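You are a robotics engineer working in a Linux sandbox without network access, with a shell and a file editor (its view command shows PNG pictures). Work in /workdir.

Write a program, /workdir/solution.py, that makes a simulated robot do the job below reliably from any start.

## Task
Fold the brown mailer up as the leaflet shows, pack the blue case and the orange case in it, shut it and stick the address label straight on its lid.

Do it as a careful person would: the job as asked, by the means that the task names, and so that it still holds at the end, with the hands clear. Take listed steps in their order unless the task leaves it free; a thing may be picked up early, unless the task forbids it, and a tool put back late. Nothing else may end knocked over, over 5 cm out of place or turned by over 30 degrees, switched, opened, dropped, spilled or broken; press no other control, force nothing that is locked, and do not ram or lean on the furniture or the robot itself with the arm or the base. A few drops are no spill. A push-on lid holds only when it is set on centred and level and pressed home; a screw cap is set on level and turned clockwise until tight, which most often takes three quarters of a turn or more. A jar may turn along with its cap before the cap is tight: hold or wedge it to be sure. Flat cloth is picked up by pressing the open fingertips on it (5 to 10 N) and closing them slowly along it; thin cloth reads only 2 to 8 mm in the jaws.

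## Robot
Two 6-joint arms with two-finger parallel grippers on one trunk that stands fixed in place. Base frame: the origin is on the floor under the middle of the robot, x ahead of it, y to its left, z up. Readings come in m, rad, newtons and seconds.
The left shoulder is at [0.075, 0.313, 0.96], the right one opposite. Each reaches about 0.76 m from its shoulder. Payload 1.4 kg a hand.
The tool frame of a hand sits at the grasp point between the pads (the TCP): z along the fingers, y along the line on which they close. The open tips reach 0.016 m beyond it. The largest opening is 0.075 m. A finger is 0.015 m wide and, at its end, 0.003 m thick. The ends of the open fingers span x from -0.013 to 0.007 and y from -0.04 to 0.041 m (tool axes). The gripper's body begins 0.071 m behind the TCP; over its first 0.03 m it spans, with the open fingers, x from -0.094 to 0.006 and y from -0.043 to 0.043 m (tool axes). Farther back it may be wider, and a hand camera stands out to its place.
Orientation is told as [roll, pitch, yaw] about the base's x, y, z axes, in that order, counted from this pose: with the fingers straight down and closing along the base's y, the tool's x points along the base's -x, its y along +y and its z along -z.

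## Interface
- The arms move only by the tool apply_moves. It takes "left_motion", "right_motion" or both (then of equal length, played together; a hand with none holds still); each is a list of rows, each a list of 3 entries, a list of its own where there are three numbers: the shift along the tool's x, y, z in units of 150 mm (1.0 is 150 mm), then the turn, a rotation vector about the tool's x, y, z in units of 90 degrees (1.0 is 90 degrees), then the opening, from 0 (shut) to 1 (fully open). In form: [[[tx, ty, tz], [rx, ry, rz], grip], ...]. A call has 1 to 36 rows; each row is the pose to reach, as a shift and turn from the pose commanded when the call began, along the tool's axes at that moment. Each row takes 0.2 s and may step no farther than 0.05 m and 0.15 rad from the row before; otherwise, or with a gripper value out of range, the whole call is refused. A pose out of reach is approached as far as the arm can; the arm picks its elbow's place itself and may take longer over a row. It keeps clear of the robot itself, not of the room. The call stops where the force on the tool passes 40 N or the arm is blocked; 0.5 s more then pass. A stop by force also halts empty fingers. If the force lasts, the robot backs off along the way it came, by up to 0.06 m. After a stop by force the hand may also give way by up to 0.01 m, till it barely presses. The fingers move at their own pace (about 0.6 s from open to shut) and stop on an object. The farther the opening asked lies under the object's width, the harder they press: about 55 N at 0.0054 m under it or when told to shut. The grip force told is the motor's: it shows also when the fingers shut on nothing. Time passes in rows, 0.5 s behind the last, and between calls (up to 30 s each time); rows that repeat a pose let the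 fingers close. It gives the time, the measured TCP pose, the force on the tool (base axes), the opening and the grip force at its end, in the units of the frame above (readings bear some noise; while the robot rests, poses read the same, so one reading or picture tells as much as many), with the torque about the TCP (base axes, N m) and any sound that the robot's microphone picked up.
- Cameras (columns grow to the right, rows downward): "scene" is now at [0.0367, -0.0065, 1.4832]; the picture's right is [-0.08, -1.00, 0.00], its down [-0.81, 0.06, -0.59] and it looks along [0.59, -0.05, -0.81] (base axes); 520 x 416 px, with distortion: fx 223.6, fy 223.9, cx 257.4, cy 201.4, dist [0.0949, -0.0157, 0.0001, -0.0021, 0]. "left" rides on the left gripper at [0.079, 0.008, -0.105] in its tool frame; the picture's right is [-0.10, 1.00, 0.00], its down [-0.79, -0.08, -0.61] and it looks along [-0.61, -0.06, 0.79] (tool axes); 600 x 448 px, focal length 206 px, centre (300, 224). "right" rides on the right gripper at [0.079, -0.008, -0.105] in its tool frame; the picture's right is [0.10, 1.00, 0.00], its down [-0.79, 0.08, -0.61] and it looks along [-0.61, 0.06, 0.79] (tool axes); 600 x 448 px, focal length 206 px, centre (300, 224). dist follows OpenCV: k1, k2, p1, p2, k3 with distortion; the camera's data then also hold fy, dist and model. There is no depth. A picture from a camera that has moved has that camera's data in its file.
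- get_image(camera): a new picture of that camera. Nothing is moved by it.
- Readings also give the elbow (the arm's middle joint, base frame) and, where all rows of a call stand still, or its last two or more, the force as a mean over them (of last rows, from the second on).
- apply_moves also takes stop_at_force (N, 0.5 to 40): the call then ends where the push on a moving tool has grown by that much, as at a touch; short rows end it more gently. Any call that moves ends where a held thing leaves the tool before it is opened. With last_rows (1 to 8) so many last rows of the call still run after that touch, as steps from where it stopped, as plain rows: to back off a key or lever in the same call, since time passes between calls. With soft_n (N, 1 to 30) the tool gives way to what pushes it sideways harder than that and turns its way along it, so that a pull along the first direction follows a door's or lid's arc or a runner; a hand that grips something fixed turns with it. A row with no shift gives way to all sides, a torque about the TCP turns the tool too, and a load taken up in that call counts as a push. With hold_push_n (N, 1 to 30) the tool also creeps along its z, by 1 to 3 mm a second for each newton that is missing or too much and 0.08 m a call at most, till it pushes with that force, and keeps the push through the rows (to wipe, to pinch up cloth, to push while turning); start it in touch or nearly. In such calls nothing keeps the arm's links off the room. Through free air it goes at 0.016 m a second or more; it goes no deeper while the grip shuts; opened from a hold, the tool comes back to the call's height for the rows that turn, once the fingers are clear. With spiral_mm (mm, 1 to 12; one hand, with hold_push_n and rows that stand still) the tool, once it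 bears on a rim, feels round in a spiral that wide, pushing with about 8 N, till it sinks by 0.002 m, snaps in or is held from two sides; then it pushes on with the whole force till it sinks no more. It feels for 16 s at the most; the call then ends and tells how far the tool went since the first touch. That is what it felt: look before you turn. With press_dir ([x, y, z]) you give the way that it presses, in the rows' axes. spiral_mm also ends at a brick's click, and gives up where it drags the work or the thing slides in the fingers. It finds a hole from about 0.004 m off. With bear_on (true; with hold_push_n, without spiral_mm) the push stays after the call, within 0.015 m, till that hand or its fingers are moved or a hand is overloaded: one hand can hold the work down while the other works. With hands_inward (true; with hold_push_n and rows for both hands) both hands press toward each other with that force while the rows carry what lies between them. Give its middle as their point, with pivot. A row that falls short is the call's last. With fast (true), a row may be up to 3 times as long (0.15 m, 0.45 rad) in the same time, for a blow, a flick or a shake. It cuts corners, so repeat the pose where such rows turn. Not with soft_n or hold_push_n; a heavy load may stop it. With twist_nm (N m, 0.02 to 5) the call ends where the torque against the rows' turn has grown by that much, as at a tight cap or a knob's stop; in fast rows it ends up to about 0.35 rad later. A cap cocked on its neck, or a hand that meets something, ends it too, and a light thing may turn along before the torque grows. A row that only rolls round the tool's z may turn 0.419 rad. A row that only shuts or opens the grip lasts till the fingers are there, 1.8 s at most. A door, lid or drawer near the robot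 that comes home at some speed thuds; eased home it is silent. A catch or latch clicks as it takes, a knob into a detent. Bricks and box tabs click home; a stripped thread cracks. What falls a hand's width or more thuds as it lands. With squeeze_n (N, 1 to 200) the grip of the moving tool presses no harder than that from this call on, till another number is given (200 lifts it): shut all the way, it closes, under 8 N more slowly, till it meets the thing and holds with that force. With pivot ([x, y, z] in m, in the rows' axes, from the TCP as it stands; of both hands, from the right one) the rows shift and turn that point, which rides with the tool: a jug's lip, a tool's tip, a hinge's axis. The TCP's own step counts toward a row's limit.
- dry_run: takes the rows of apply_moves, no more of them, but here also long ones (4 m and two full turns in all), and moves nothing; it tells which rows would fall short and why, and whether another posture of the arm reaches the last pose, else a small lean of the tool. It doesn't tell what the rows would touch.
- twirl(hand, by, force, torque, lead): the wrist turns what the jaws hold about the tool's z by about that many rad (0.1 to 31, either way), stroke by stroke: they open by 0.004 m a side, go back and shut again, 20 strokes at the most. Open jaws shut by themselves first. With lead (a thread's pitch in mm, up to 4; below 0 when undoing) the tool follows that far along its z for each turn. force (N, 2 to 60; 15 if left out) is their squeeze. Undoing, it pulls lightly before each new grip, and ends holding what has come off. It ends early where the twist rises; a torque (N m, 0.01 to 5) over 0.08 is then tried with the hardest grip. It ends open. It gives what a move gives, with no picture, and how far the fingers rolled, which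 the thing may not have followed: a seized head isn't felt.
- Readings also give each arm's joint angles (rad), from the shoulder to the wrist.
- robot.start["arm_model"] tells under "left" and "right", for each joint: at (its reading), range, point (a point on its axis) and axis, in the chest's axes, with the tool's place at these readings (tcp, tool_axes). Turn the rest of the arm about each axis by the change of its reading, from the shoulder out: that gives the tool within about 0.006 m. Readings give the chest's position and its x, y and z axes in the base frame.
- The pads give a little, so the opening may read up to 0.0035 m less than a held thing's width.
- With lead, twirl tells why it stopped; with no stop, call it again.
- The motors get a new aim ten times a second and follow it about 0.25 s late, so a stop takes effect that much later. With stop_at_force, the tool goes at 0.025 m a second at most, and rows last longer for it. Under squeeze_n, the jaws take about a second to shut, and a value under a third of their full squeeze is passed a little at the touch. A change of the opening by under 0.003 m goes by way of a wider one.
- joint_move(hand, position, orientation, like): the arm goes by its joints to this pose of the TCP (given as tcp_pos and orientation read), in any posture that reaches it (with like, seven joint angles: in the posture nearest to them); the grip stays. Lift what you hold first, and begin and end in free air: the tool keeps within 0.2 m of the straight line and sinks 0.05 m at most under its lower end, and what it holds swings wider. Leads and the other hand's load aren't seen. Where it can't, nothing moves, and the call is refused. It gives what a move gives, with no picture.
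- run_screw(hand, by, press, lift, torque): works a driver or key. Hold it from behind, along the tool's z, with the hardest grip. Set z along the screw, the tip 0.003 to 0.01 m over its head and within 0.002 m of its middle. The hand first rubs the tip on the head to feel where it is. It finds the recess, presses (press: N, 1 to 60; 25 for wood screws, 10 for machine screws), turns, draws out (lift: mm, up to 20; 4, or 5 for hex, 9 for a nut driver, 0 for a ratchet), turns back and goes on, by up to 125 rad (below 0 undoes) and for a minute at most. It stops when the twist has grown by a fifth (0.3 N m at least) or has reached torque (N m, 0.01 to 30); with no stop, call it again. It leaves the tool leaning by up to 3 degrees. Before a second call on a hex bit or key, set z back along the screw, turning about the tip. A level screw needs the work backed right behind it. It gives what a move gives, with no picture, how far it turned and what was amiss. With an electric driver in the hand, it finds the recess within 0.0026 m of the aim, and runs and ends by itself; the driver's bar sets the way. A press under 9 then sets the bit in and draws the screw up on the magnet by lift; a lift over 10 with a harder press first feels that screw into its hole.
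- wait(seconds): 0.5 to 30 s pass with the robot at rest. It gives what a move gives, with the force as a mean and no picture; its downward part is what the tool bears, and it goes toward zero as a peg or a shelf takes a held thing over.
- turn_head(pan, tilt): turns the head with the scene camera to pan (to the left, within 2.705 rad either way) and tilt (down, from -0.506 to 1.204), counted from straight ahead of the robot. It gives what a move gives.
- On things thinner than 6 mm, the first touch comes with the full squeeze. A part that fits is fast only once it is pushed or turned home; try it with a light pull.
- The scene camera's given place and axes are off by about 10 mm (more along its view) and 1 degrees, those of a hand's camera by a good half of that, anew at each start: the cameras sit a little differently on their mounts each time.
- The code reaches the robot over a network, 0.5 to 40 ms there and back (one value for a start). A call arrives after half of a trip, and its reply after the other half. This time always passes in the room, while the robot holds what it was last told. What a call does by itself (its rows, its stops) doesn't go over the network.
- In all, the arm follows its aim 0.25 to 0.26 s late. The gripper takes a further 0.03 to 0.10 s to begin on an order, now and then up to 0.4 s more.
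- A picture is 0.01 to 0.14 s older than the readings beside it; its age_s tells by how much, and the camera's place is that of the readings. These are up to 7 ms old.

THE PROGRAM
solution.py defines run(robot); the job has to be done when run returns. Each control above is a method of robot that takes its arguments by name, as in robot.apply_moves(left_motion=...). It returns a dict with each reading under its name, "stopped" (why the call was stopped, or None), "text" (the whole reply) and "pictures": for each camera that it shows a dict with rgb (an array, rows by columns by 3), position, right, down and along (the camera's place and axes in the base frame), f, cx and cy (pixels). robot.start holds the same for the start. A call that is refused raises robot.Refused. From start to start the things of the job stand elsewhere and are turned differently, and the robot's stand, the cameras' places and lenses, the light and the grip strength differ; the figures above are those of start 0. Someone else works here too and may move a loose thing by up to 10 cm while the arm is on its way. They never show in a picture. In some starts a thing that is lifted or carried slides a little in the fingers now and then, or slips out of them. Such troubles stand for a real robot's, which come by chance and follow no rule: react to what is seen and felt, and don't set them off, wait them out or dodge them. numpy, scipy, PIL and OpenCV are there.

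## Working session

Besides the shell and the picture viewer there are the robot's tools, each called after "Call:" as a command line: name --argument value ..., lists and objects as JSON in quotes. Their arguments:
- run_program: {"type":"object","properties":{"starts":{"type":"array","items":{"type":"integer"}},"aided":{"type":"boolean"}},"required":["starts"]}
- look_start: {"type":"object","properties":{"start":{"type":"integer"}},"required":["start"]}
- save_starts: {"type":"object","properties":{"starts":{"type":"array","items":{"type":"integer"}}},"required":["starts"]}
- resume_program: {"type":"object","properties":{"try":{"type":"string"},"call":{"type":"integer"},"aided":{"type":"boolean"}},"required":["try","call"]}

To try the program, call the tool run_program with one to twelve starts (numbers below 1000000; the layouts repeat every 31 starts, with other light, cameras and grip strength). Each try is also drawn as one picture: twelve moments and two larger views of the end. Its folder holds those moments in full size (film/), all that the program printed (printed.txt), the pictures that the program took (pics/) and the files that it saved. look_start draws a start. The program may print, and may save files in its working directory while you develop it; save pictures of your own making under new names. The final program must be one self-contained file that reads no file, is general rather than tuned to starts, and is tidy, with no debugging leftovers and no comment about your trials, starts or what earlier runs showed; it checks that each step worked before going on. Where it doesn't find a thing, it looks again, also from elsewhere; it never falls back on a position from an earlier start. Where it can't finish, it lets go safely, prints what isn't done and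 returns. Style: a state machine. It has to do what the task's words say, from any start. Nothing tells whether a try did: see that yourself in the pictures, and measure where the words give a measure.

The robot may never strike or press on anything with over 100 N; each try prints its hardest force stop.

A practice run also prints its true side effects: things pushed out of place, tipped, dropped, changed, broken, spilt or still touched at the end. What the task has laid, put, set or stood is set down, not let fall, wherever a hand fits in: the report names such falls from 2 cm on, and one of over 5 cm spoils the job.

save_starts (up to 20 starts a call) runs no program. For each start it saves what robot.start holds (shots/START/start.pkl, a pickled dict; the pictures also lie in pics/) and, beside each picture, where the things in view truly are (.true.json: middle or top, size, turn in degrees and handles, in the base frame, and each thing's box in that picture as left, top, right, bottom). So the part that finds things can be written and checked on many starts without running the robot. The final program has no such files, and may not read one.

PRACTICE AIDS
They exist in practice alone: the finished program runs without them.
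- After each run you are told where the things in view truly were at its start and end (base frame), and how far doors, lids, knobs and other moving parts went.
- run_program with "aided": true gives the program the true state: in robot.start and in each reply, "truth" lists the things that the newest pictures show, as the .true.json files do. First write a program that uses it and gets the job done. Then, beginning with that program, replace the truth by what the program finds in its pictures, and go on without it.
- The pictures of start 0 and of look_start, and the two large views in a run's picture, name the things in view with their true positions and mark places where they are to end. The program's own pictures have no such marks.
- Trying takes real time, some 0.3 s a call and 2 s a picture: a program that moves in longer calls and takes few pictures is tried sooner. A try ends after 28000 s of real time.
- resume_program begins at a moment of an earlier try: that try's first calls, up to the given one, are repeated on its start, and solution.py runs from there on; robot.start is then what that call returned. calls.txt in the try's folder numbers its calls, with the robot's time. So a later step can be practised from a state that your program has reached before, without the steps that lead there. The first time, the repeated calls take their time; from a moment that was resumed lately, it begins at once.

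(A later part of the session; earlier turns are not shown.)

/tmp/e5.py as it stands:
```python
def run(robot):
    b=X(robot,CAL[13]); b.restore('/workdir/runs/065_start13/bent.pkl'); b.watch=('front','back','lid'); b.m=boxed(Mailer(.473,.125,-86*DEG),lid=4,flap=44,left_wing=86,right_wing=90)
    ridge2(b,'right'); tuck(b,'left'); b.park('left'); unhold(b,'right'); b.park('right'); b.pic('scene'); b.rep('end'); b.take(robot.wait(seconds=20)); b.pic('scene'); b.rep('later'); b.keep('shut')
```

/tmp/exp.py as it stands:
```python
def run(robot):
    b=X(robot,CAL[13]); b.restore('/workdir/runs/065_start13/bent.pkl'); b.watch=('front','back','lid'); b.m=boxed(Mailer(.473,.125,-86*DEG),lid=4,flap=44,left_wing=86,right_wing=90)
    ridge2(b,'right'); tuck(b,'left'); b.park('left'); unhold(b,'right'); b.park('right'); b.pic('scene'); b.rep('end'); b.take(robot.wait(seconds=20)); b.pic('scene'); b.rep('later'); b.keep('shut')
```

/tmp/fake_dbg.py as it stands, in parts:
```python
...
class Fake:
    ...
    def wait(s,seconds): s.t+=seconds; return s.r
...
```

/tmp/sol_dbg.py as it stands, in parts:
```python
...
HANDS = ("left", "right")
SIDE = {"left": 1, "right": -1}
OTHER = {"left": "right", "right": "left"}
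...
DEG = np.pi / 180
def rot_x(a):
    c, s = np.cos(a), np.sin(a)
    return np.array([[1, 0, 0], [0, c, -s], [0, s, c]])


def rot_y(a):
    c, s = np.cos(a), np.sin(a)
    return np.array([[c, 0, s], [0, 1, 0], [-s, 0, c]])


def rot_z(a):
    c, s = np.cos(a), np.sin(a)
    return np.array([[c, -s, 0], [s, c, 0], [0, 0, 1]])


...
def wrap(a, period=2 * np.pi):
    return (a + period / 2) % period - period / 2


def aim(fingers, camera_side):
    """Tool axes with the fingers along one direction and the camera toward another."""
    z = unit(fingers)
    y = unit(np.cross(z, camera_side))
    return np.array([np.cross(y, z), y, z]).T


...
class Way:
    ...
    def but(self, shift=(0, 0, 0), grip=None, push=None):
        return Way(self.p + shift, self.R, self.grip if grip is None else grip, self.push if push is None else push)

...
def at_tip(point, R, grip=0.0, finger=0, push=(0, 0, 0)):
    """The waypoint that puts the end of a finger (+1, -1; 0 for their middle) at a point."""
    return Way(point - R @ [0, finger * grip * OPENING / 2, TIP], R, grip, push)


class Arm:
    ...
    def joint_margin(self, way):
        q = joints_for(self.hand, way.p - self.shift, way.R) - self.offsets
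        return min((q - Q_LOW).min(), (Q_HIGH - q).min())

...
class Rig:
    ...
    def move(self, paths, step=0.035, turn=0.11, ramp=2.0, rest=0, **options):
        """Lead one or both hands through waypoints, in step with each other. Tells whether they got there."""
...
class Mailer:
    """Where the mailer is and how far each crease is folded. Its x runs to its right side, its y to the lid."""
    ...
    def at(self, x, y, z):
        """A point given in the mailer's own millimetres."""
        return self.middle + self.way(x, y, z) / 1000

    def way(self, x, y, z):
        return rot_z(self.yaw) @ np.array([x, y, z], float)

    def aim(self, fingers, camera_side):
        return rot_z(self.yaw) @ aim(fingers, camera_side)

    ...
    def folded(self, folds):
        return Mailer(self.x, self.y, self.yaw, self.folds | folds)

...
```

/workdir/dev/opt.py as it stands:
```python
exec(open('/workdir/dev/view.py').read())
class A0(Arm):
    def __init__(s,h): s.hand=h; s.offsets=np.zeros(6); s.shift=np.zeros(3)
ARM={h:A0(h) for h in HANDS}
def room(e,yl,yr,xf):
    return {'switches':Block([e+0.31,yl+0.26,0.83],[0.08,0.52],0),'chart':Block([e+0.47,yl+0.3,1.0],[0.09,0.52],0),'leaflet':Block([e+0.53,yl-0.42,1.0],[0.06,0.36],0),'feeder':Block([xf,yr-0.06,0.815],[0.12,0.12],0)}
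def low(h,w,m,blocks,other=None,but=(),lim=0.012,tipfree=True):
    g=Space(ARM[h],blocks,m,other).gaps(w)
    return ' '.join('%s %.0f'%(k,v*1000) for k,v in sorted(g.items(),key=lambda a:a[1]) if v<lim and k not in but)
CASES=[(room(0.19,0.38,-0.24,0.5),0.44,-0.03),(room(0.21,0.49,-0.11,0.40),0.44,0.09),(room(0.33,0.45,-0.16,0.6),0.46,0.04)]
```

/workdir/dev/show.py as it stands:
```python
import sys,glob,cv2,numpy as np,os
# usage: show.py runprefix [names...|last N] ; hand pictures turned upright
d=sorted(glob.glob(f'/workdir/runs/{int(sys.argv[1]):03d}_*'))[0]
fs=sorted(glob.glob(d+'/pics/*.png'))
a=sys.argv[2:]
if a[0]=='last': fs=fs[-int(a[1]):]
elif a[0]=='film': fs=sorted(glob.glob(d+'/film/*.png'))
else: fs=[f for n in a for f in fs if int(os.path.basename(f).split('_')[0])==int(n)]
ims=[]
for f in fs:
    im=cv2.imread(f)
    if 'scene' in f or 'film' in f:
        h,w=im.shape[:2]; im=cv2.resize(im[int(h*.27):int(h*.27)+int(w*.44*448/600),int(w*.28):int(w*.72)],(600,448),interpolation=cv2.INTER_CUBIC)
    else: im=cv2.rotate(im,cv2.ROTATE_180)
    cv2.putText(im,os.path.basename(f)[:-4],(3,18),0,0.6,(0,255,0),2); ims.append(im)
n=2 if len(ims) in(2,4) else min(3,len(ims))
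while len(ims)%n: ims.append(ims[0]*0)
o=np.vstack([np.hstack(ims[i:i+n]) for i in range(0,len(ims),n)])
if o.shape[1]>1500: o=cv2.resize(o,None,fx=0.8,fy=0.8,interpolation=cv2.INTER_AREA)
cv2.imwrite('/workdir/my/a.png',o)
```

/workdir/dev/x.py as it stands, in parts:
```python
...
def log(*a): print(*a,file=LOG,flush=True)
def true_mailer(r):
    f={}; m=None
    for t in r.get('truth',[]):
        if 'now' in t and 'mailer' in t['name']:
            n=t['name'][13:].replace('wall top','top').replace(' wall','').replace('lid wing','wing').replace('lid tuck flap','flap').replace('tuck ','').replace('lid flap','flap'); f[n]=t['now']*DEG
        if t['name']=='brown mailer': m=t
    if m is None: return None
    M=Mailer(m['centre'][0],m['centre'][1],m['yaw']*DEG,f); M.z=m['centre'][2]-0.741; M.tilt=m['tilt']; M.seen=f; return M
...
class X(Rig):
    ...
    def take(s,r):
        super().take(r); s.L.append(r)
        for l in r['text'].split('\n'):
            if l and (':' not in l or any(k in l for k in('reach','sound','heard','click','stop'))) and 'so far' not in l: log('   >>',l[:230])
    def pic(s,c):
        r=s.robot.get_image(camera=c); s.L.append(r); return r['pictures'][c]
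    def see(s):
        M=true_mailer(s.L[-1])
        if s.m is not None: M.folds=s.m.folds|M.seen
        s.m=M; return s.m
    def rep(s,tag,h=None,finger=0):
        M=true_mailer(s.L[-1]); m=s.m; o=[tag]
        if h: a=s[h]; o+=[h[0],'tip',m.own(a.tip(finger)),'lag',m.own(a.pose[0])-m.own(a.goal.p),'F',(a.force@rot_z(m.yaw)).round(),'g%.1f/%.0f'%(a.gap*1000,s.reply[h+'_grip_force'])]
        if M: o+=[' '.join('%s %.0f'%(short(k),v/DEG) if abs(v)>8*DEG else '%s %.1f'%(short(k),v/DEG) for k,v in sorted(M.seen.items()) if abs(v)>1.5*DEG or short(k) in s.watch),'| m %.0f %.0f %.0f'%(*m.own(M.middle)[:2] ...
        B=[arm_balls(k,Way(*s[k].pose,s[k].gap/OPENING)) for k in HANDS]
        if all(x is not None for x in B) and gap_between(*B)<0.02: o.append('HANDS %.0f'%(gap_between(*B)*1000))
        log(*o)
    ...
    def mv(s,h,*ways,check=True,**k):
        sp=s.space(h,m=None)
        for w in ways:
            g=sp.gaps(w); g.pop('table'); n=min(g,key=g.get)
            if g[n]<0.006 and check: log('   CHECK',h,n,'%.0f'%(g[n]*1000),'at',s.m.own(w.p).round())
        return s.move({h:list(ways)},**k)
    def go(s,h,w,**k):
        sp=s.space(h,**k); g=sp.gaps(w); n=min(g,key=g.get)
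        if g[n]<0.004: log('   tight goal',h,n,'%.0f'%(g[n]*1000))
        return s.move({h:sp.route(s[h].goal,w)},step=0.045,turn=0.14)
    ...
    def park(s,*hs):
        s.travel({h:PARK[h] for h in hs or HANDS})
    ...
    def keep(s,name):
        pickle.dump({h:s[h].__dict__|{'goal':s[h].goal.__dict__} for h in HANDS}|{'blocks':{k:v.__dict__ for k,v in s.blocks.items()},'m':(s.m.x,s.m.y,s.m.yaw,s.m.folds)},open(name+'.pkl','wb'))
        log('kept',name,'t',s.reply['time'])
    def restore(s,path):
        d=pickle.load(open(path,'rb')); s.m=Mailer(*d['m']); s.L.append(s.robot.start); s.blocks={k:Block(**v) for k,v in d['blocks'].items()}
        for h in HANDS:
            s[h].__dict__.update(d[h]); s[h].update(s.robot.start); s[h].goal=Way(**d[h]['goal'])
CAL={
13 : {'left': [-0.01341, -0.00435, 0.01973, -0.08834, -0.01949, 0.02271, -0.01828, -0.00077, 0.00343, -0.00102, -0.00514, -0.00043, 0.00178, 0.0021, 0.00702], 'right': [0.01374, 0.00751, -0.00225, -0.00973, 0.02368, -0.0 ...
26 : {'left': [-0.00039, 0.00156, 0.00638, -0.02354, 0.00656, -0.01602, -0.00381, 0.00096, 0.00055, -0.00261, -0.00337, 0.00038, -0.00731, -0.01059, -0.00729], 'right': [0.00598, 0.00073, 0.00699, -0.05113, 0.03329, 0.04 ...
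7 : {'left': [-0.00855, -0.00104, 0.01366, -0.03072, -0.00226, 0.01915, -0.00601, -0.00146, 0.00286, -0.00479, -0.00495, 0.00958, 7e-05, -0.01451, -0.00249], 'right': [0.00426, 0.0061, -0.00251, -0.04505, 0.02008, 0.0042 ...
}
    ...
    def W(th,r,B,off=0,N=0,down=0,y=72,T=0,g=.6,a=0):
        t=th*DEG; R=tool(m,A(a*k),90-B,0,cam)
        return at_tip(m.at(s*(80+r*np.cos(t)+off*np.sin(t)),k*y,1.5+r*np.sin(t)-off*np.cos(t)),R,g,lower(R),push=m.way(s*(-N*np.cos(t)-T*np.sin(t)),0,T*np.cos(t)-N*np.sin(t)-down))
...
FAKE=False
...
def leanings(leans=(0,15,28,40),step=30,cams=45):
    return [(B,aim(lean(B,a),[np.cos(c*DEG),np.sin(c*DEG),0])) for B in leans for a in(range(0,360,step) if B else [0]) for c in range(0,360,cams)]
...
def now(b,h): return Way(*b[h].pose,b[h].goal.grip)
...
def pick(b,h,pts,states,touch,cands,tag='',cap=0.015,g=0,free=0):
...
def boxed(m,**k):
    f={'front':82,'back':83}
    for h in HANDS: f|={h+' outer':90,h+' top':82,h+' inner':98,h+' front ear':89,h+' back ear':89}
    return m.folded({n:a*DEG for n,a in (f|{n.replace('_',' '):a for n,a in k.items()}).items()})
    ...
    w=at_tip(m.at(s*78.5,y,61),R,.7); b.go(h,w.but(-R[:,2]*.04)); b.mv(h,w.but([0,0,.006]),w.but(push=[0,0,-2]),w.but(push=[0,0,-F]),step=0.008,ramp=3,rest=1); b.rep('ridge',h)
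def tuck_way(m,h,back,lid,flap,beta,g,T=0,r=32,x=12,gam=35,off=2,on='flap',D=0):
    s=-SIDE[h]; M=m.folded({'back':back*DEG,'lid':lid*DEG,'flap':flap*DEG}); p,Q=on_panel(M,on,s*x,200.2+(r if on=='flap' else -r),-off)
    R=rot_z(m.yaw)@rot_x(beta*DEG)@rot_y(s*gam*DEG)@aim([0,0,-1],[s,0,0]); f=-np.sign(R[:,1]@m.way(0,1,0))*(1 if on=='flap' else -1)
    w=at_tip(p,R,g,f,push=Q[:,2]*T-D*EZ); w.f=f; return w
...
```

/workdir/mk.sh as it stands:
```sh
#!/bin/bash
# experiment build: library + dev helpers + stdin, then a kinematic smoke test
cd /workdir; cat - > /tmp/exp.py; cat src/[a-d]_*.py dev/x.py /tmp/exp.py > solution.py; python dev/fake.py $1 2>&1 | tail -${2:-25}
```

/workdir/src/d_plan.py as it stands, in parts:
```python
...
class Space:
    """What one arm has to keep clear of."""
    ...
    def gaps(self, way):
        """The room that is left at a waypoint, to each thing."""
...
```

View /workdir/my/a.png

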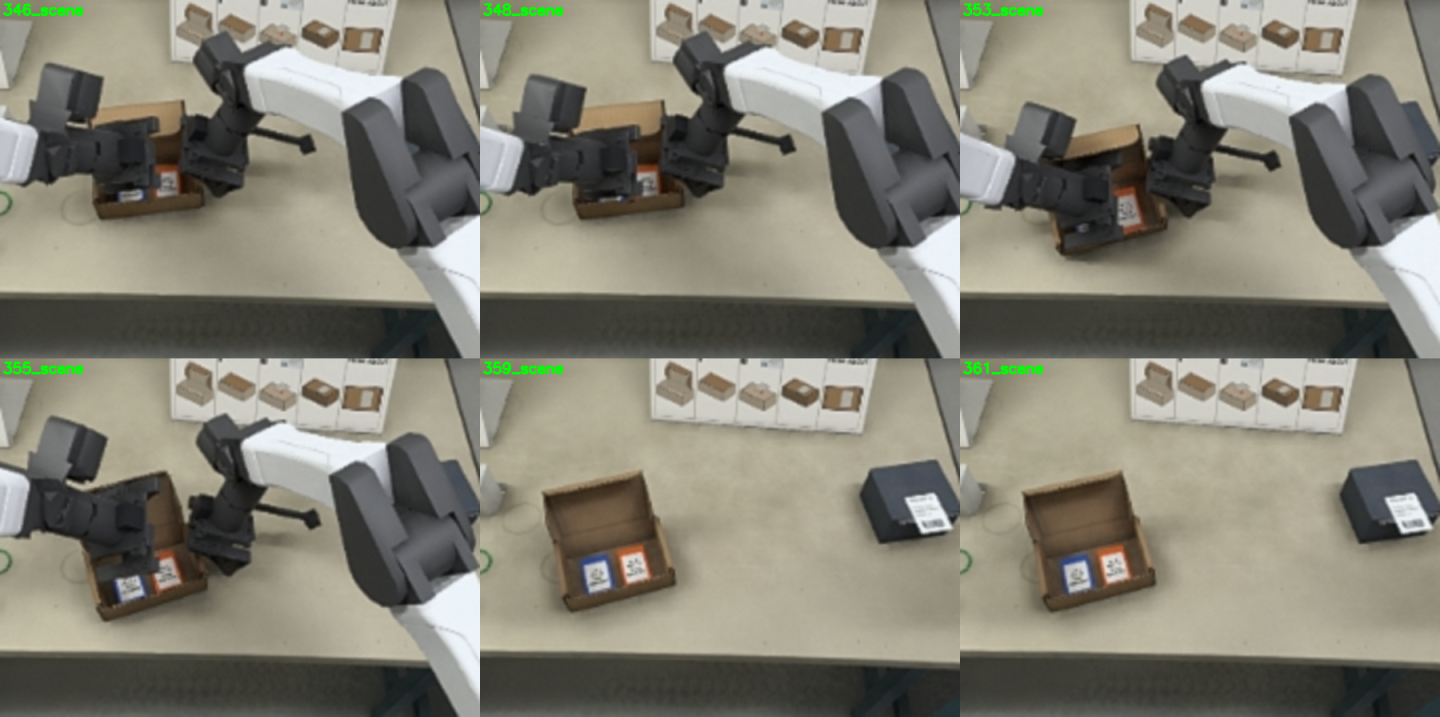

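```bash
cd /workdir && cat >> dev/x.py <<'E'
def clear(b,h,w,M,but=(),tag='',other=None):
    g={k:v for k,v in Space(b[h],b.blocks,M,other or now(b,OTHER[h])).gaps(w).items() if k not in but and v<0.006}
    if g: log('   CHECK',tag,h,' '.join('%s %.0f'%(k,v*1000) for k,v in g.items()))
def ridge2(b,h,F=16,B=50,y=-12,g=.6,states=()):
    m=b.m; s=-SIDE[h]; R=rot_z(m.yaw)@rot_y(s*B*DEG)@aim([0,0,-1],[s,0,0])
    w=at_tip(m.at(s*81,y,64),R,g)
    for M in (m,*states): clear(b,h,w,M,[h+n for n in(' top',' outer',' inner',' front ear',' back ear')],'ridge %.0f'%(M.folds['lid']/DEG))
    b.go(h,w.but(-R[:,2]*.04)); b.mv(h,w.but([0,0,.006]),w.but(push=[0,0,-2]),w.but(push=[0,0,-F]),step=0.008,ramp=3,rest=1); b.rep('ridge',h)
E
sed -i "s/ridge2(b,'right');/ridge2(b,'right',states=[b.m.folded({'back':89*DEG,'lid':a*DEG,'flap':min(100,44+a*1.2)*DEG}) for a in(20,40,60,90)]);/" /tmp/e5.py
./mk.sh v 80 < /tmp/e5.py | grep -v "lag"
```

```text
   CHECK ridge 20 right right wing 4
   CHECK ridge 40 right right wing 4
   CHECK ridge 60 right lid 4 right wing 4
kept tucked t 0.0
kept pressed t 0.0
end  | m 1 -33 0 
later  | m 1 -33 0 
kept shut t 0.0
fake time 55
```

Call:
resume_program --try "runs/065_start13" --call 277 --aided true

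```text
start 13: the program ran to its end; ended at 577 s after 26 calls; force stops 0; side effects: none; picture: runs/067_start13/film.png
truly, at the start (base frame, m): brown mailer middle [0.431, -0.007, 0.741], turned -88.0 degrees; blue case middle [0.578, 0.268, 0.748], turned 11.0 degrees; brown mailer inside top [0.435, -0.006, 0.743], turned -88.0 degrees; orange case middle [0.593, 0.175, 0.748], turned 90.0 degrees; address label middle [0.512, -0.339, 0.815], turned -79.0 degrees; brown mailer right front ear middle [0.359, -0.11, 0.741], turned to -0.0 degrees (shut 90.0, open 0.0); brown mailer right outer wall middle [0.434, -0.118, 0.741], turned to -0.0 degrees (shut 90.0, open 0.0); brown mailer front wall middle [0.354, -0.009, 0.741], turned to 0.0 degrees (shut 90.0, open 0.0); brown mailer right wall top middle [0.435, -0.148, 0.741], turned to -0.0 degrees (shut 90.0, open 0.0); brown mailer left front ear middle [0.352, 0.092, 0.741], turned to -0.0 degrees (shut 90.0, open 0.0); brown mailer right inner wall middle [0.436, -0.178, 0.741], turned to -0.0 degrees (shut 90.0, open 0.0); brown mailer left inner wall middle [0.426, 0.165, 0.741], turned to -0.0 degrees (shut 90.0, open 0.0); brown mailer left wall top middle [0.427, 0.135, 0.741], turned to -0.0 degrees (shut 90.0, open 0.0); brown mailer left outer wall middle [0.428, 0.104, 0.741], turned to -0.0 degrees (shut 90.0, open 0.0); brown mailer right back ear middle [0.51, -0.106, 0.741], turned to 0.0 degrees (shut 90.0, open 0.0); brown mailer back wall middle [0.508, -0.004, 0.741], turned to -0.0 degrees (shut 90.0, open 0.0)
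truly, at the end (base frame, m): brown mailer middle [0.489, 0.128, 0.741], turned -88.0 degrees; blue case middle [0.48, 0.16, 0.751], turned 93.0 degrees; brown mailer inside top [0.493, 0.128, 0.743], turned -88.0 degrees; orange case middle [0.482, 0.1, 0.751], turned 93.0 degrees; address label middle [0.512, -0.339, 0.815], turned -79.0 degrees; yellow lead middle [0.363, 0.462, 0.743]; green lead middle [0.445, 0.462, 0.743]; yellow plug middle [0.34, 0.588, 0.748], turned 4.0 degrees; yellow plug middle [0.386, 0.588, 0.748], turned 175.0 degrees; green plug middle [0.424, 0.588, 0.747], turned 179.0 degrees; brown mailer left lid wing middle [0.485, 0.201, 0.814], turned to 87.6 degrees (shut 90.0, open 0.0); brown mailer left wall top middle [0.485, 0.208, 0.797], turned to 79.9 degrees (shut 90.0, open 0.0); green plug middle [0.47, 0.588, 0.747], turned 11.0 degrees; brown mailer left front ear middle [0.453, 0.207, 0.77], turned to 89.6 degrees (shut 90.0, open 0.0); brown mailer tuck flap middle [0.442, 0.126, 0.857], turned to 49.0 degrees (shut 90.0, open 0.0); label feeder middle [0.559, -0.33, 0.777], turned -79.0 degrees
truly, parts that move: brown mailer right front ear turns from 90 (shut) to 0 (open) degrees: -0 at the start, -0 to 89.8 on the way, 89.8 at the end; brown mailer right outer wall turns from 90 (shut) to 0 (open) degrees: -0 at the start, -0 to 89.5 on the way, 89.5 at the end; brown mailer front wall turns from 90 (shut) to 0 (open) degrees: 0 at the start, 0 to 81.8 on the way, 81.8 at the end; brown mailer right wall top turns from 90 (shut) to 0 (open) degrees: -0 at the start, -0 to 83.2 on the way, 83.2 at the end; brown mailer left front ear turns from 90 (shut) to 0 (open) degrees: -0 at the start, -0 to 89.6 on the way, 89.6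 at the end; brown mailer right inner wall turns from 90 (shut) to 0 (open) degrees: -0 at the start, -0 to 96 on the way, 96 at the end; brown mailer left inner wall turns from 90 (shut) to 0 (open) degrees: -0 at the start, -0 to 99.2 on the way, 99.2 at the end; brown mailer left wall top turns from 90 (shut) to 0 (open) degrees: -0 at the start, -0 to 79.9 on the way, 79.9 at the end
```

```bash
cd /workdir && ./l | sed -E 's/ (l|r)(be|fe|i|o|t) [0-9]+//g'; python dev/show.py 67 last 6
```

```text
   CHECK ridge 20 right right wing 4
   CHECK ridge 40 right right wing 4
   CHECK ridge 60 right lid 4 right wing 4
ridge r tip [110.7 -41.    6.5] lag [ 28.  -28.  -55.8] F [0. 2. 8.] g44.7/0 back 83 front 82 lid 4.5 rw 90 | m 0 0 0 
tuck (84, 12, 58.0) l tip [-12.8  21.4 169.9] lag [-0.9  3.1  1.6] F [-0. -1.  1.] g45.0/0 back 83 flap 53 front 82 lw 85 lid 13 rw 90 | m 0 0 0 
tuck (86, 25, 76) l tip [-11.9  -7.8 150.1] lag [-0.1  4.8  5.2] F [0. 1. 3.] g44.9/0 back 90 flap 75 front 82 lw 85 lid 17 rw 90 | m 0 0 0 
tuck (88, 40, 92) l tip [-12.  -26.2 123.3] lag [-0.3  7.2  9.7] F [-0.  0.  4.] g44.9/0 flap 95 front 82 lw 85 lid 30 rw 90 | m 0 0 0 
tuck (89, 52, 102) l tip [-11.2 -25.  102.2] lag [ 0.3 15.  13.2] F [-0.  0.  4.] g44.9/0 flap 103 front 82 lw 87 lid 38 rw 89 | m 2 12 -3 
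tuck (89, 62, 105) l tip [-11.4 -27.6  87.4] lag [ 0.1 15.2 15.3] F [-0. -1.  2.] g44.9/0 flap 109 front 82 lw 88 lid 43 rw 89 | m 2 13 -3 
tuck (89, 70, 102) l tip [ -9.6 -20.   81.1] lag [ 1.9 24.9 22.5] F [-0. -3.  4.] g45.2/2 flap 114 front 82 lw 88 lid 45 rw 89 | m 4 18 -4 
kept tucked t 539.5
lid l tip [-9.9  1.5 80.9] lag [2.1 9.6 5.5] F [-0.  2.  2.] g74.7/1 flap 60 front 82 lw 88 lid 67 rw 89 | m 4 15 -3 
lid 84 l tip [-11.9  -3.2  71. ] lag [0.1 6.1 2.1] F [ 0. -0.  2.] g74.8/1 flap 60 front 82 lw 88 lid 76 rw 89 | m 3 14 -3 
lid 90 l tip [-12.8  -4.9  65.3] lag [-0.7  5.3  2.8] F [0. 1. 5.] g74.8/1 flap 48 front 82 lw 89 lid 82 rw 89 | m 3 14 -3 
lid 91 l tip [-13.   -6.   63.4] lag [-1.   4.3  2.1] F [-0. -1. 10.] g74.8/2 flap 44 front 82 lw 89 lid 82 rw 89 | m 3 14 -3 
kept pressed t 544.1
free l tip [-12.8 -43.9 108.7] lag [-0.8  1.3  1.2] F [ 0.  0. -1.] g74.8/0 flap 49 front 82 lw 88 lid 48 rw 89 | m 3 14 -3 
end flap 49 lw 88 | m -2 16 -2 
later flap 49 lw 88 | m -2 16 -2 
kept shut t 577.3
303 577.3 s get_image
```

```bash
cd /workdir && cat >> dev/x.py <<'E'
def tuck(b,h):
    m=b.m; W=lambda *a,r=28,**k:tuck_way(m,h,*a,r=r,**k); f0=m.folds['flap']/DEG; w=W(83,3,f0,12,.6,off=25); f=w.f
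    b.go(h,w); b.mv(h,W(83,3,f0,12,.6,off=4),step=0.01)
    for st,be,T,D in (((86,10,f0+14),12,1,.5),((90,18,78),6,2,1),((90,30,92),-3,2.3,1.5),((90,45,98),-5,2.3,2.5),((90,55,102),3,2.5,3),((90,63,102),10,2.5,3),((90,71,100),17,2.2,3)):
        b.mv(h,W(*st,be,.6,T,D=D),step=0.012); b.rep('tuck %s'%(st,),h,f); (st[1] in(45,71)) and b.pic('scene')
    b.keep('tucked')
    b.mv(h,W(90,72,98,17,.6,3,on='lid',r=33),W(90,74,98,17,1,3,on='lid',r=33),step=0.01); b.rep('lid',h,-f)
    for a,T in ((82,4),(90,5),(91,10)): b.mv(h,W(90,a,92,17,1,T,on='lid',r=33),step=0.01,rest=1); b.rep('lid %d'%a,h,-f)
    b.pic('scene'); b.keep('pressed'); w=b[h].goal.but(push=[0,0,0]); b.mv(h,w,w.but([0,0,.09]),step=0.01); b.pic('scene'); b.rep('free',h)
E
cat > /tmp/e5.py <<'E'
def run(robot):
    b=X(robot,CAL[13]); b.restore('/workdir/runs/065_start13/bent.pkl'); b.watch=('front','back','lid'); b.m=boxed(Mailer(.473,.125,-86*DEG),lid=4,flap=44,left_wing=86,right_wing=90)
    b.park('right'); tuck(b,'left'); b.m=b.m.folded({'lid':80*DEG,'flap':90*DEG}); b.park('left'); b.pic('scene'); b.rep('end'); b.take(robot.wait(seconds=20)); b.pic('scene'); b.rep('later'); b.keep('shut')
E
./mk.sh v 80 < /tmp/e5.py | grep -v "lag"
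```

```text
kept tucked t 0.0
kept pressed t 0.0
end  | m 1 -33 0 
later  | m 1 -33 0 
kept shut t 0.0
fake time 48
```

Call:
resume_program --try "runs/065_start13" --call 277 --aided true

```text
start 13: the program ran to its end; ended at 570 s after 23 calls; force stops 0; side effects: none; picture: runs/068_start13/film.png
truly, at the start (base frame, m): brown mailer middle [0.431, -0.007, 0.741], turned -88.0 degrees; blue case middle [0.578, 0.268, 0.748], turned 11.0 degrees; brown mailer inside top [0.435, -0.006, 0.743], turned -88.0 degrees; orange case middle [0.593, 0.175, 0.748], turned 90.0 degrees; address label middle [0.512, -0.339, 0.815], turned -79.0 degrees; brown mailer right front ear middle [0.359, -0.11, 0.741], turned to -0.0 degrees (shut 90.0, open 0.0); brown mailer right outer wall middle [0.434, -0.118, 0.741], turned to -0.0 degrees (shut 90.0, open 0.0); brown mailer front wall middle [0.354, -0.009, 0.741], turned to 0.0 degrees (shut 90.0, open 0.0); brown mailer right wall top middle [0.435, -0.148, 0.741], turned to -0.0 degrees (shut 90.0, open 0.0); brown mailer left front ear middle [0.352, 0.092, 0.741], turned to -0.0 degrees (shut 90.0, open 0.0); brown mailer right inner wall middle [0.436, -0.178, 0.741], turned to -0.0 degrees (shut 90.0, open 0.0); brown mailer left inner wall middle [0.426, 0.165, 0.741], turned to -0.0 degrees (shut 90.0, open 0.0); brown mailer left wall top middle [0.427, 0.135, 0.741], turned to -0.0 degrees (shut 90.0, open 0.0); brown mailer left outer wall middle [0.428, 0.104, 0.741], turned to -0.0 degrees (shut 90.0, open 0.0); brown mailer right back ear middle [0.51, -0.106, 0.741], turned to 0.0 degrees (shut 90.0, open 0.0); brown mailer back wall middle [0.508, -0.004, 0.741],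 turned to -0.0 degrees (shut 90.0, open 0.0)
truly, at the end (base frame, m): brown mailer middle [0.487, 0.126, 0.741], turned -86.0 degrees; blue case middle [0.476, 0.157, 0.751], turned 94.0 degrees; brown mailer inside top [0.491, 0.126, 0.743], turned -86.0 degrees; orange case middle [0.48, 0.098, 0.751], turned 93.0 degrees; address label middle [0.512, -0.339, 0.815], turned -79.0 degrees; yellow lead middle [0.363, 0.462, 0.743]; green lead middle [0.445, 0.462, 0.743]; yellow plug middle [0.34, 0.588, 0.748], turned 4.0 degrees; yellow plug middle [0.386, 0.588, 0.748], turned 175.0 degrees; green plug middle [0.424, 0.588, 0.747], turned 179.0 degrees; brown mailer left lid wing middle [0.48, 0.198, 0.81], turned to 87.8 degrees (shut 90.0, open 0.0); brown mailer left wall top middle [0.482, 0.206, 0.797], turned to 79.9 degrees (shut 90.0, open 0.0); green plug middle [0.47, 0.588, 0.747], turned 11.0 degrees; brown mailer left front ear middle [0.45, 0.204, 0.77], turned to 89.7 degrees (shut 90.0, open 0.0); label feeder middle [0.559, -0.33, 0.777], turned -79.0 degrees; brown mailer tuck flap middle [0.436, 0.123, 0.858], turned to 30.3 degrees (shut 90.0, open 0.0)
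truly, parts that move: brown mailer right front ear turns from 90 (shut) to 0 (open) degrees: -0 at the start, -0 to 89.8 on the way, 89.8 at the end; brown mailer right outer wall turns from 90 (shut) to 0 (open) degrees: -0 at the start, -0 to 89.4 on the way, 89.4 at the end; brown mailer front wall turns from 90 (shut) to 0 (open) degrees: 0 at the start, 0 to 81.8 on the way, 81.8 at the end; brown mailer right wall top turns from 90 (shut) to 0 (open) degrees: -0 at the start, -0 to 83.2 on the way, 83.2 at the end; brown mailer left front ear turns from 90 (shut) to 0 (open) degrees: -0 at the start, -0 to 89.7 on the way, 89.7 at the end; brown mailer right inner wall turns from 90 (shut) to 0 (open) degrees: -0 at the start, -0 to 96 on the way, 96 at the end; brown mailer left inner wall turns from 90 (shut) to 0 (open) degrees: -0 at the start, -0 to 99.2 on the way, 99.2 at the end; brown mailer left wall top turns from 90 (shut) to 0 (open) degrees: -0 at the start, -0 to 79.9 on the way, 79.9 at the end
```

```bash
cd /workdir && ./l | sed -E 's/ (l|r)(be|fe|i|o|t) [0-9]+//g'; python dev/show.py 68 last 6
```

```text
tuck (86, 10, 58.0) l tip [-12.5  20.7 166.9] lag [-0.3  0.9  0. ] F [-0.  1.  1.] g45.0/0 back 84 flap 54 front 82 lw 85 lid 14 rw 90 | m 0 0 0 
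tuck (90, 18, 78) l tip [-12.9  -7.1 149.6] lag [-1.   1.2  1.6] F [0. 2. 3.] g45.2/0 back 91 flap 72 front 82 lw 85 lid 18 rw 90 | m 0 0 0 
tuck (90, 30, 92) l tip [-13.8 -26.4 128.3] lag [-1.9 -2.2  0.5] F [-1. -3.  4.] g45.3/1 back 91 flap 83 front 82 lw 86 lid 32 rw 90 | m 0 0 0 
tuck (90, 45, 98) l tip [-13.5 -43.7 102.9] lag [-1.6 -5.3 -1.7] F [-1. -3.  4.] g45.7/2 back 91 flap 83 front 82 lw 88 lid 49 rw 90 | m 0 0 0 
tuck (90, 55, 102) l tip [-14.  -40.3  87.3] lag [-1.9  2.9  0.2] F [0. 1. 4.] g45.4/2 back 91 flap 77 front 82 lw 88 lid 60 rw 90 | m -0 13 -1 
tuck (90, 63, 102) l tip [-14.6 -44.2  71.8] lag [-2.5  1.9 -2. ] F [ 0. -0.  2.] g44.9/1 back 91 flap 65 front 82 lw 88 lid 70 rw 90 | m 0 16 -2 
tuck (90, 71, 100) l tip [-13.7 -47.2  58.5] lag [-1.8  1.3 -2.2] F [1. 2. 1.] g44.9/0 back 91 flap 62 front 82 lw 88 lid 78 rw 90 | m 0 16 -2 
kept tucked t 538.2
lid l tip [-14.7 -10.6  74.9] lag [-2.7 -0.8 -2.1] F [0. 3. 1.] g75.0/1 flap 47 front 82 lw 88 lid 75 rw 90 | m -0 13 0 
lid 82 l tip [-14.8 -12.8  65.3] lag [-2.7 -0.8 -3.5] F [-0. -0.  2.] g75.0/1 flap 44 front 82 lw 89 lid 82 rw 89 | m -0 13 0 
lid 90 l tip [-15.1 -12.7  61.8] lag [-2.9  0.3  1.4] F [-1. -2.  8.] g75.0/0 flap 29 front 82 lw 89 lid 85 rw 89 | m -0 13 0 
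lid 91 l tip [-16.8 -13.2  58.8] lag [-4.7  0.1 -0.5] F [-2. -2. 11.] g74.6/0 flap 13 front 82 lw 89 lid 87 rw 89 | m -0 14 0 
kept pressed t 542.7
free l tip [-11.2 -48.6 139.2] lag [0.8 0.4 1. ] F [-0. -0. -0.] g74.7/0 flap 30 front 82 lw 88 lid 51 rw 89 | m -0 14 0 
end flap 30 lw 88 | m -0 14 0 
later flap 30 lw 88 | m -0 14 0 
kept shut t 570.0
300 570.0 s get_image
```

```bash
cd /workdir && cat >> dev/x.py <<'E'
def backstop(b,h,states,x=0,z=20):
    m=b.m; p=m.at(x,58.5,z)
    R=pick(b,h,[p]*len(states)+[p+m.way(0,.02,.01)],states+states[:1],('back',),[(B*2e-5,R) for B,R in leanings((30,45,60,70),15,20)],tag='stop',free=0)
    w=at_tip(p,R,0); b.go(h,w.but(m.way(0,.02,.01))); b.mv(h,w,step=0.01); b.rep('stop',h); return w
def tuck(b,h):
    m=b.m; W=lambda *a,r=30,**k:tuck_way(m,h,*a,r=r,**k); f0=m.folds['flap']/DEG; w=W(83,3,f0,12,.6,off=25); f=w.f; o=OTHER[h]
    stop=backstop(b,o,[m])
    b.go(h,w); b.mv(h,W(83,3,f0,12,.6,off=4),step=0.01)
    for st,be,T,D in (((86,10,f0+14),12,1,.5),((90,18,78),6,2,1),((90,30,94),0,2.8,1),((90,42,102),-3,3.3,1.2),((90,53,106),3,3.5,1.2),((90,63,105),10,3.5,1.2),((90,71,102),17,3.2,1.5)):
        w=W(*st,be,.6,T,D=D); back=max(0,w.push@m.way(0,1,0)-.7); clear(b,h,w,None,tag='tuck')
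        b.move({h:w,o:stop.but(push=m.way(0,-back,0))},step=0.012); b.rep('tuck %s'%(st,),h,f); (st[1] in(42,71)) and b.pic('scene')
    b.keep('tucked')
    b.move({h:[W(90,72,98,17,.6,3,on='lid',r=33),W(90,74,98,17,1,3,on='lid',r=33)],o:stop},step=0.01); b.rep('lid',h,-f)
    for a,T in ((82,4),(90,5),(91,10)): b.mv(h,W(90,a,92,17,1,T,on='lid',r=33),step=0.01,rest=1); b.rep('lid %d'%a,h,-f)
    b.pic('scene'); b.keep('pressed'); w=b[h].goal.but(push=[0,0,0]); b.mv(h,w,w.but([0,0,.09]),step=0.01); b.pic('scene'); b.rep('free',h); b.mv(o,stop.but(m.way(0,.02,.02)))
E
sed -i "s/b.park('left'); b.pic/b.park(); b.pic/" /tmp/e5.py; ./mk.sh v 80 < /tmp/e5.py | grep -v "lag"
```

```text
picked stop right gap -4 (0, 'front') own lean 60 az -64 cam 14
   tight goal right back -7
   CHECK tuck left other arm 2
   CHECK tuck left other arm -16
   CHECK tuck left other arm -17
   CHECK tuck left other arm -32
   CHECK tuck left other arm -46
   CHECK tuck left other arm -48
kept tucked t 0.0
   CHECK left other arm -44 at [-21. -52.  71.]
   CHECK left other arm -43 at [-21. -53.  62.]
   CHECK left other arm -43 at [-21. -53.  61.]
kept pressed t 0.0
   CHECK left other arm -43 at [-21. -53.  61.]
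   CHECK left other arm -17 at [-21. -53. 151.]
   CHECK right other arm -21 at [ 6. 66. 48.]
end  | m 1 -33 0 
later  | m 1 -33 0 
kept shut t 0.0
fake time 64
```

```bash
cd /workdir && cat >> dev/x.py <<'E'
def tow(b,h,x,y,yaw):
    m=b.m; s=-SIDE[h]; W=lambda M,g,up=0:at_tip(M.at(s*25,-53.5,30+up),rot_z(M.yaw)@rot_x(10*DEG)@rot_y(s*15*DEG)@aim([0,0,-1],[s,0,0]),g)
    clear(b,h,W(m,.45),m,tag='tow'); b.go(h,W(m,.45,60)); b.mv(h,W(m,.45),step=0.02); b.mv(h,W(m,0),rest=1,squeeze_n=30)
    Ms=[Mailer(m.x+(x-m.x)*k,m.y+(y-m.y)*k,m.yaw+wrap(yaw*DEG-m.yaw)*k,m.folds) for k in np.linspace(0,1,6)]
    b.mv(h,*[W(M,0) for M in Ms],step=0.015,rest=1); b.m=M=Ms[-1]; b.rep('towed',h); b.mv(h,W(M,.45),rest=1,squeeze_n=200); b.mv(h,W(M,.45,60)); b.park(h)
    if not FAKE: b.pic('scene'); T=true_mailer(b.L[-1]); b.m=Mailer(T.x,T.y,T.yaw,m.folds); log('at',T.x,T.y,T.yaw/DEG)
E
sed -i "s/tuck(b,'left');/tow(b,'left',.39,.07,-55); b.keep('towed'); tuck(b,'right');/" /tmp/e5.py; ./mk.sh v 80 < /tmp/e5.py | grep -v "lag"
```

```text
kept towed t 0.0
picked stop left gap 15 ok own lean 60 az 130 cam -154
   tight goal right joints -83
fake time 24
Traceback (most recent call last):
  File "/workdir/dev/fake.py", line 28, in <module>
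    try: g['run'](f)
         ~~~~~~~~^^^
  File "/workdir/solution.py", line 933, in run
    b.park('right'); tow(b,'left',.39,.07,-55); b.keep('towed'); tuck(b,'right'); b.m=b.m.folded({'lid':80*DEG,'flap':90*DEG}); b.park(); b.pic('scene'); b.rep('end'); b.take(robot.wait(seconds=20)); b.pic('scene'); b.rep('later'); b.keep('shut')
                                                                 ~~~~^^^^^^^^^^^
  File "/workdir/solution.py", line 917, in tuck
    b.go(h,w); b.mv(h,W(83,3,f0,12,.6,off=4),step=0.01)
    ~~~~^^^^^
  File "/workdir/solution.py", line 515, in go
    return s.move({h:sp.route(s[h].goal,w)},step=0.045,turn=0.14)
                     ~~~~~~~~^^^^^^^^^^^^^
  File "/workdir/solution.py", line 417, in route
    raise Trouble("a pose is out of the %s arm's reach" % self.hand)
Trouble: a pose is out of the right arm's reach
```

```bash
cd /workdir && cat dev/view.py | head -5; cat > /tmp/s.py <<'E'
exec(open('/workdir/dev/opt.py').read())
ST=(((83,3,44),12),((90,18,78),6),((90,30,94),0),((90,42,102),-3),((90,71,102),17))
for h in HANDS:
  for x,y in((.36,0),(.39,0.03),(.39,.08),(.43,0),(.43,.08)):
    o=[]
    for yaw in(-55,-70,-90,-110,-125):
        m=Mailer(x,y,yaw*DEG); o.append('%d:'%yaw+'/'.join('%3.0f'%(100*min(ARM[h].joint_margin(tuck_way(m,h,*st,be,.6,gam=g,off=25 if st[1]==3 else 2)) for st,be in ST)) for g in(20,35,50)))
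    print(h,x,y,'  '.join(o))
E
python /tmp/s.py
```

```text
# offline views and clearances of planned poses
import sys,os; sys.path.insert(0,'/workdir')
exec(open('/workdir/src/a_geom.py').read()+open('/workdir/src/b_rig.py').read()+open('/workdir/src/c_model.py').read()+open('/workdir/src/d_plan.py').read())
np.set_printoptions(precision=1,suppress=True,linewidth=220)
def clear(m,h,w,other=None,lim=8):
left 0.36 0 -55: 66/ 83/ 55  -70: 64/ 74/ 50  -90: 57/ 72/ 55  -110: 43/ 56/ 66  -125: 30/ 29/ 20
left 0.39 0.03 -55: 66/ 80/ 53  -70: 62/ 73/ 51  -90: 53/ 74/ 61  -110: 38/ 46/ 49  -125: 23/ 15/ -5
left 0.39 0.08 -55: 70/ 64/ 39  -70: 66/ 60/ 40  -90: 56/ 64/ 55  -110: 42/ 44/ 34  -125: 29/ 15/-13
left 0.43 0 -55: 54/ 98/ 74  -70: 48/ 88/ 72  -90: 24/ 64/ 75  -110:-21/  7/ 23  -125:-21/-21/-21
left 0.43 0.08 -55: 63/ 77/ 52  -70: 58/ 74/ 55  -90: 46/ 64/ 69  -110: 28/ 28/ 20  -125: 10/-21/-34
right 0.36 0 -55: 30/ 29/ 20  -70: 43/ 56/ 66  -90: 57/ 72/ 55  -110: 64/ 74/ 50  -125: 66/ 83/ 55
right 0.39 0.03 -55:-21/-21/-21  -70: 12/ 43/ 57  -90: 43/ 76/ 73  -110: 54/ 93/ 68  -125: 57/101/ 73
right 0.39 0.08 -55:-21/-21/-21  -70:-21/ -1/ 38  -90:-21/ 61/ 87  -110: 32/ 89/ 85  -125: 45/ 96/ 92
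right 0.43 0 -55:-21/-21/-21  -70:-21/  7/ 23  -90: 24/ 64/ 75  -110: 48/ 88/ 72  -125: 54/ 98/ 74
right 0.43 0.08 -55:-21/-21/-21  -70:-21/-21/-21  -90:-21/ 23/ 68  -110:-21/ 65/ 97  -125:  1/ 82/103
```

```bash
cd /workdir && sed -i "s/tow(b,'left',.39,.07,-55)/tow(b,'left',.39,.07,-88)/" /tmp/e5.py; sed -i 's/r=32,x=12,gam=35,off=2/r=32,x=12,gam=40,off=2/' dev/x.py; ./mk.sh v 80 < /tmp/e5.py | grep -v "lag"
```

```text
kept towed t 0.0
picked stop left gap 9 (0, 'lid') own lean 60 az 163 cam -97
kept tucked t 0.0
kept pressed t 0.0
end  | m -50 52 2 
later  | m -50 52 2 
kept shut t 0.0
fake time 74
```

Call:
resume_program --try "runs/065_start13" --call 277 --aided true

```text
start 13: the program ran to its end; ended at 601 s after 35 calls; force stops 0; side effects: none; picture: runs/069_start13/film.png
truly, at the start (base frame, m): brown mailer middle [0.431, -0.007, 0.741], turned -88.0 degrees; blue case middle [0.578, 0.268, 0.748], turned 11.0 degrees; brown mailer inside top [0.435, -0.006, 0.743], turned -88.0 degrees; orange case middle [0.593, 0.175, 0.748], turned 90.0 degrees; address label middle [0.512, -0.339, 0.815], turned -79.0 degrees; brown mailer right front ear middle [0.359, -0.11, 0.741], turned to -0.0 degrees (shut 90.0, open 0.0); brown mailer right outer wall middle [0.434, -0.118, 0.741], turned to -0.0 degrees (shut 90.0, open 0.0); brown mailer front wall middle [0.354, -0.009, 0.741], turned to 0.0 degrees (shut 90.0, open 0.0); brown mailer right wall top middle [0.435, -0.148, 0.741], turned to -0.0 degrees (shut 90.0, open 0.0); brown mailer left front ear middle [0.352, 0.092, 0.741], turned to -0.0 degrees (shut 90.0, open 0.0); brown mailer right inner wall middle [0.436, -0.178, 0.741], turned to -0.0 degrees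 (shut 90.0, open 0.0); brown mailer left inner wall middle [0.426, 0.165, 0.741], turned to -0.0 degrees (shut 90.0, open 0.0); brown mailer left wall top middle [0.427, 0.135, 0.741], turned to -0.0 degrees (shut 90.0, open 0.0); brown mailer left outer wall middle [0.428, 0.104, 0.741], turned to -0.0 degrees (shut 90.0, open 0.0); brown mailer right back ear middle [0.51, -0.106, 0.741], turned to 0.0 degrees (shut 90.0, open 0.0); brown mailer back wall middle [0.508, -0.004, 0.741], turned to -0.0 degrees (shut 90.0, open 0.0)
truly, at the end (base frame, m): brown mailer middle [0.388, 0.076, 0.741], turned -86.0 degrees; blue case middle [0.378, 0.106, 0.751], turned 93.0 degrees; brown mailer inside top [0.392, 0.076, 0.743], turned -86.0 degrees; orange case middle [0.383, 0.047, 0.751], turned 92.0 degrees; address label middle [0.512, -0.339, 0.815], turned -79.0 degrees; yellow lead middle [0.363, 0.462, 0.743]; green lead middle [0.445, 0.462, 0.743]; yellow plug middle [0.34, 0.588, 0.748], turned 4.0 degrees; yellow plug middle [0.386, 0.588, 0.748], turned 175.0 degrees; green plug middle [0.424, 0.588, 0.747], turned 179.0 degrees; brown mailer left lid wing middle [0.382, 0.148, 0.812], turned to 87.7 degrees (shut 90.0, open 0.0); brown mailer left wall top middle [0.383, 0.156, 0.797], turned to 79.9 degrees (shut 90.0, open 0.0); green plug middle [0.47, 0.588, 0.747], turned 11.0 degrees; brown mailer left front ear middle [0.352, 0.153, 0.77], turned to 89.4 degrees (shut 90.0, open 0.0); brown mailer left outer wall middle [0.383, 0.159, 0.769], turned to 89.6 degrees (shut 90.0, open 0.0); label feeder middle [0.559, -0.33, 0.777], turned -79.0 degrees
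truly, parts that move: brown mailer right front ear turns from 90 (shut) to 0 (open) degrees: -0 at the start, -0 to 89.8 on the way, 89.4 at the end; brown mailer right outer wall turns from 90 (shut) to 0 (open) degrees: -0 at the start, -0 to 89.5 on the way, 89.5 at the end; brown mailer front wall turns from 90 (shut) to 0 (open) degrees: 0 at the start, 0 to 83.5 on the way, 82.4 at the end; brown mailer right wall top turns from 90 (shut) to 0 (open) degrees: -0 at the start, -0 to 83.2 on the way, 83.2 at the end; brown mailer left front ear turns from 90 (shut) to 0 (open) degrees: -0 at the start, -0 to 89.4 on the way, 89.4 at the end; brown mailer right inner wall turns from 90 (shut) to 0 (open) degrees: -0 at the start, -0 to 96 on the way, 96 at the end; brown mailer left inner wall turns from 90 (shut) to 0 (open) degrees: -0 at the start, -0 to 99.2 on the way, 99.2 at the end; brown mailer left wall top turns from 90 (shut) to 0 (open) degrees: -0 at the start, -0 to 79.9 on the way, 79.9 at the end
```

```bash
cd /workdir && ./l | sed -E 's/ (l|r)(be|fe|i|o|t) [0-9]+//g'; python dev/show.py 69 last 6
```

```text
towed l tip [-27.1 -55.9  27.8] lag [-2.  -2.3 -2.1] F [-1.  0. -1.] g2.6/32 back 83 front 82 lw 85 | m -2 -1 0 z1 t1
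at 0.389 0.072 -88.0
kept towed t 541.6
picked stop left gap 9 (0, 'lid') own lean 60 az 163 cam -97
stop l tip [ 1.1 65.4 26.4] lag [1.  6.5 6.5] F [-1. -0.  0.] g0.0/36 back 83 lw 85 lid 3.9 rw 89 | m -0 -9 3 
tuck (86, 10, 58.0) r tip [ 14.1  21.  169.1] lag [2.2 3.  1.4] F [ 1. -1.  1.] g45.1/0 back 83 flap 52 lw 85 lid 13 rw 89 | m -0 -9 3 
tuck (90, 18, 78) r tip [ 11.7  -5.  152.2] lag [0.  4.9 4.6] F [ 1. -0.  4.] g45.1/0 back 91 flap 58 lw 85 lid 22 rw 89 | m -0 -9 3 
tuck (90, 30, 94) r tip [ 11.6 -25.2 128.5] lag [-0.1  0.3  2.6] F [ 2. -1.  5.] g45.6/1 back 91 flap 56 lw 88 lid 44 rw 89 | m -4 -1 3 
tuck (90, 42, 102) r tip [ 12.9 -36.7 103.8] lag [ 1.1 -1.3 -2.2] F [ 0. -2.  3.] g45.6/1 back 91 flap 48 lw 88 lid 63 rw 89 | m -4 -1 3 
tuck (90, 53, 106) r tip [ 13.7 -43.3  85.8] lag [ 1.9 -2.  -1.9] F [-1. -1.  2.] g45.6/1 back 91 flap 47 front 82 lw 88 lid 75 rw 89 | m -4 -1 3 
tuck (90, 63, 105) r tip [ 11.9 -46.3  72.8] lag [-0.  -0.6  1.2] F [-1. -3.  3.] g45.6/2 back 91 flap 42 front 82 lw 89 lid 83 rw 89 | m -4 -1 3 
tuck (90, 71, 102) r tip [  2.2 -47.9  70.6] lag [-9.3  0.5 11.8] F [ 0. -4.  6.] g45.6/1 back 91 flap 34 front 82 lw 89 lid 84 rw 89 | m -4 -1 3 
kept tucked t 562.4
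lid r tip [ 15.5 -14.3  70.2] lag [ 3.4 -4.4 -6.5] F [-0.  1.  2.] g74.7/1 back 91 flap 46 front 82 lw 89 lid 82 rw 89 | m -3 -2 2 
lid 82 r tip [ 15.8 -14.7  68.5] lag [ 3.8 -2.6 -0.4] F [ 2. -1.  7.] g74.8/0 back 91 flap 46 front 82 lw 89 lid 82 rw 89 | m -3 -2 2 
lid 90 r tip [ 12.2 -10.9  68.1] lag [0.2 2.3 6.8] F [ 2. -0.  8.] g74.7/1 back 91 flap 52 front 83 lw 89 lid 81 rw 89 | m -4 -1 2 
lid 91 r tip [ 13.3 -10.9  66.4] lag [1.3 2.4 6.2] F [ 3. -3. 15.] g74.7/1 back 91 flap 53 front 84 lw 89 lid 81 rw 89 | m -4 -1 2 
kept pressed t 567.1
free r tip [ 10.5 -50.4 138.8] lag [-1.4 -1.2  0.5] F [-0. -1. -0.] g74.7/0 back 91 flap 47 lw 88 lid 48 rw 89 | m -4 -1 2 
end lw 88 | m -4 -1 2 
later lw 88 | m -4 -1 2 
kept shut t 600.7
312 600.7 s get_image
```

```bash
cd /workdir && grep " 541.6" runs/069_start13/calls.txt; cat >> dev/x.py <<'E'
def hem(b,h,top=160):
    m=b.m; W=lambda *a,r=35,**k:tuck_way(m,h,*a,r=r,gam=35,**k); f0=m.folds['flap']/DEG; w=W(83,3,f0,8,1,off=25); f=w.f
    b.go(h,w); b.mv(h,W(83,3,f0,8,1,off=4),step=0.01)
    for st,be,g,T,D in (((85,8,f0+16),8,1,.8,1),((88,12,80),5,1,1.5,1.5),((88,12,100),0,.8,2,1.5),((88,10,118),0,.55,1.5,1.5),((88,10,135),0,.36,0,1.5),((88,10,150),0,.25,0,1),((88,10,top),0,.16,0,0)):
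        w=W(*st,be,g,T,D=D); clear(b,h,w,None,tag='hem'); b.mv(h,w,step=0.01); b.rep('hem %s'%(st,),h,f); (st[2] in(118,top)) and b.pic('scene')
    b.take(b.robot.wait(seconds=3)); b.rep('held',h); w=b[h].goal
    b.mv(h,w.but(m.way(0,-.012,.012),grip=.6),w.but(m.way(0,-.025,.035),grip=1),w.but(m.way(0,-.025,.075),grip=1),step=0.01); b.pic('scene'); b.rep('hemmed',h); b.see(); b.m=Mailer(b.m.x,b.m.y,b.m.yaw,m.folds|{k:b.m.folds[k] for k in('lid','flap')})
def vclose(b,h):
    m=b.m; W=lambda *a,r=32,**k:tuck_way(m,h,*a,r=r,gam=35,**k); w=W(85,8,92,0,.6,off=25); f=w.f
    b.go(h,w); b.mv(h,W(85,8,92,0,.6,off=4),step=0.01)
    for st,be,T,D in (((90,18,100),0,.5,.5),((90,30,104),-3,.8,1),((90,42,106),-3,1,1.5),((90,53,108),3,1,2),((90,63,108),10,1,2.5),((90,72,104),17,1,2.5)):
        w=W(*st,be,.6,T,D=D); clear(b,h,w,None,tag='v'); b.mv(h,w,step=0.012); b.rep('tuck %s'%(st,),h,f); (st[1] in(42,72)) and b.pic('scene')
    b.keep('tucked')
    b.mv(h,W(90,73,98,17,.6,3,on='lid',r=33),W(90,75,98,17,1,3,on='lid',r=33),step=0.01); b.rep('lid',h,-f)
    for a,T in ((82,4),(90,5),(91,10)): b.mv(h,W(90,a,92,17,1,T,on='lid',r=33),step=0.01,rest=1); b.rep('lid %d'%a,h,-f)
    b.pic('scene'); b.keep('pressed'); w=b[h].goal.but(push=[0,0,0]); b.mv(h,w,w.but([0,0,.09]),step=0.01); b.pic('scene'); b.rep('free',h)
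E
cat > /tmp/e5.py <<'E'
def run(robot):
    b=X(robot,CAL[13]); b.restore('/workdir/runs/069_start13/towed.pkl'); b.watch=('front','back','lid')
    hem(b,'left'); b.keep('hemmed'); vclose(b,'left'); b.m=b.m.folded({'lid':80*DEG,'flap':90*DEG}); b.park(); b.pic('scene'); b.rep('end'); b.take(robot.wait(seconds=20)); b.pic('scene'); b.rep('later'); b.keep('shut')
E
./mk.sh v 80 < /tmp/e5.py | grep -v "lag"
```

```text
285 541.6 s apply_moves
286 541.6 s get_image
kept hemmed t 0.0
kept tucked t 0.0
kept pressed t 0.0
end  | m 0 0 0 
later  | m 0 0 0 
kept shut t 0.0
fake time 55
```

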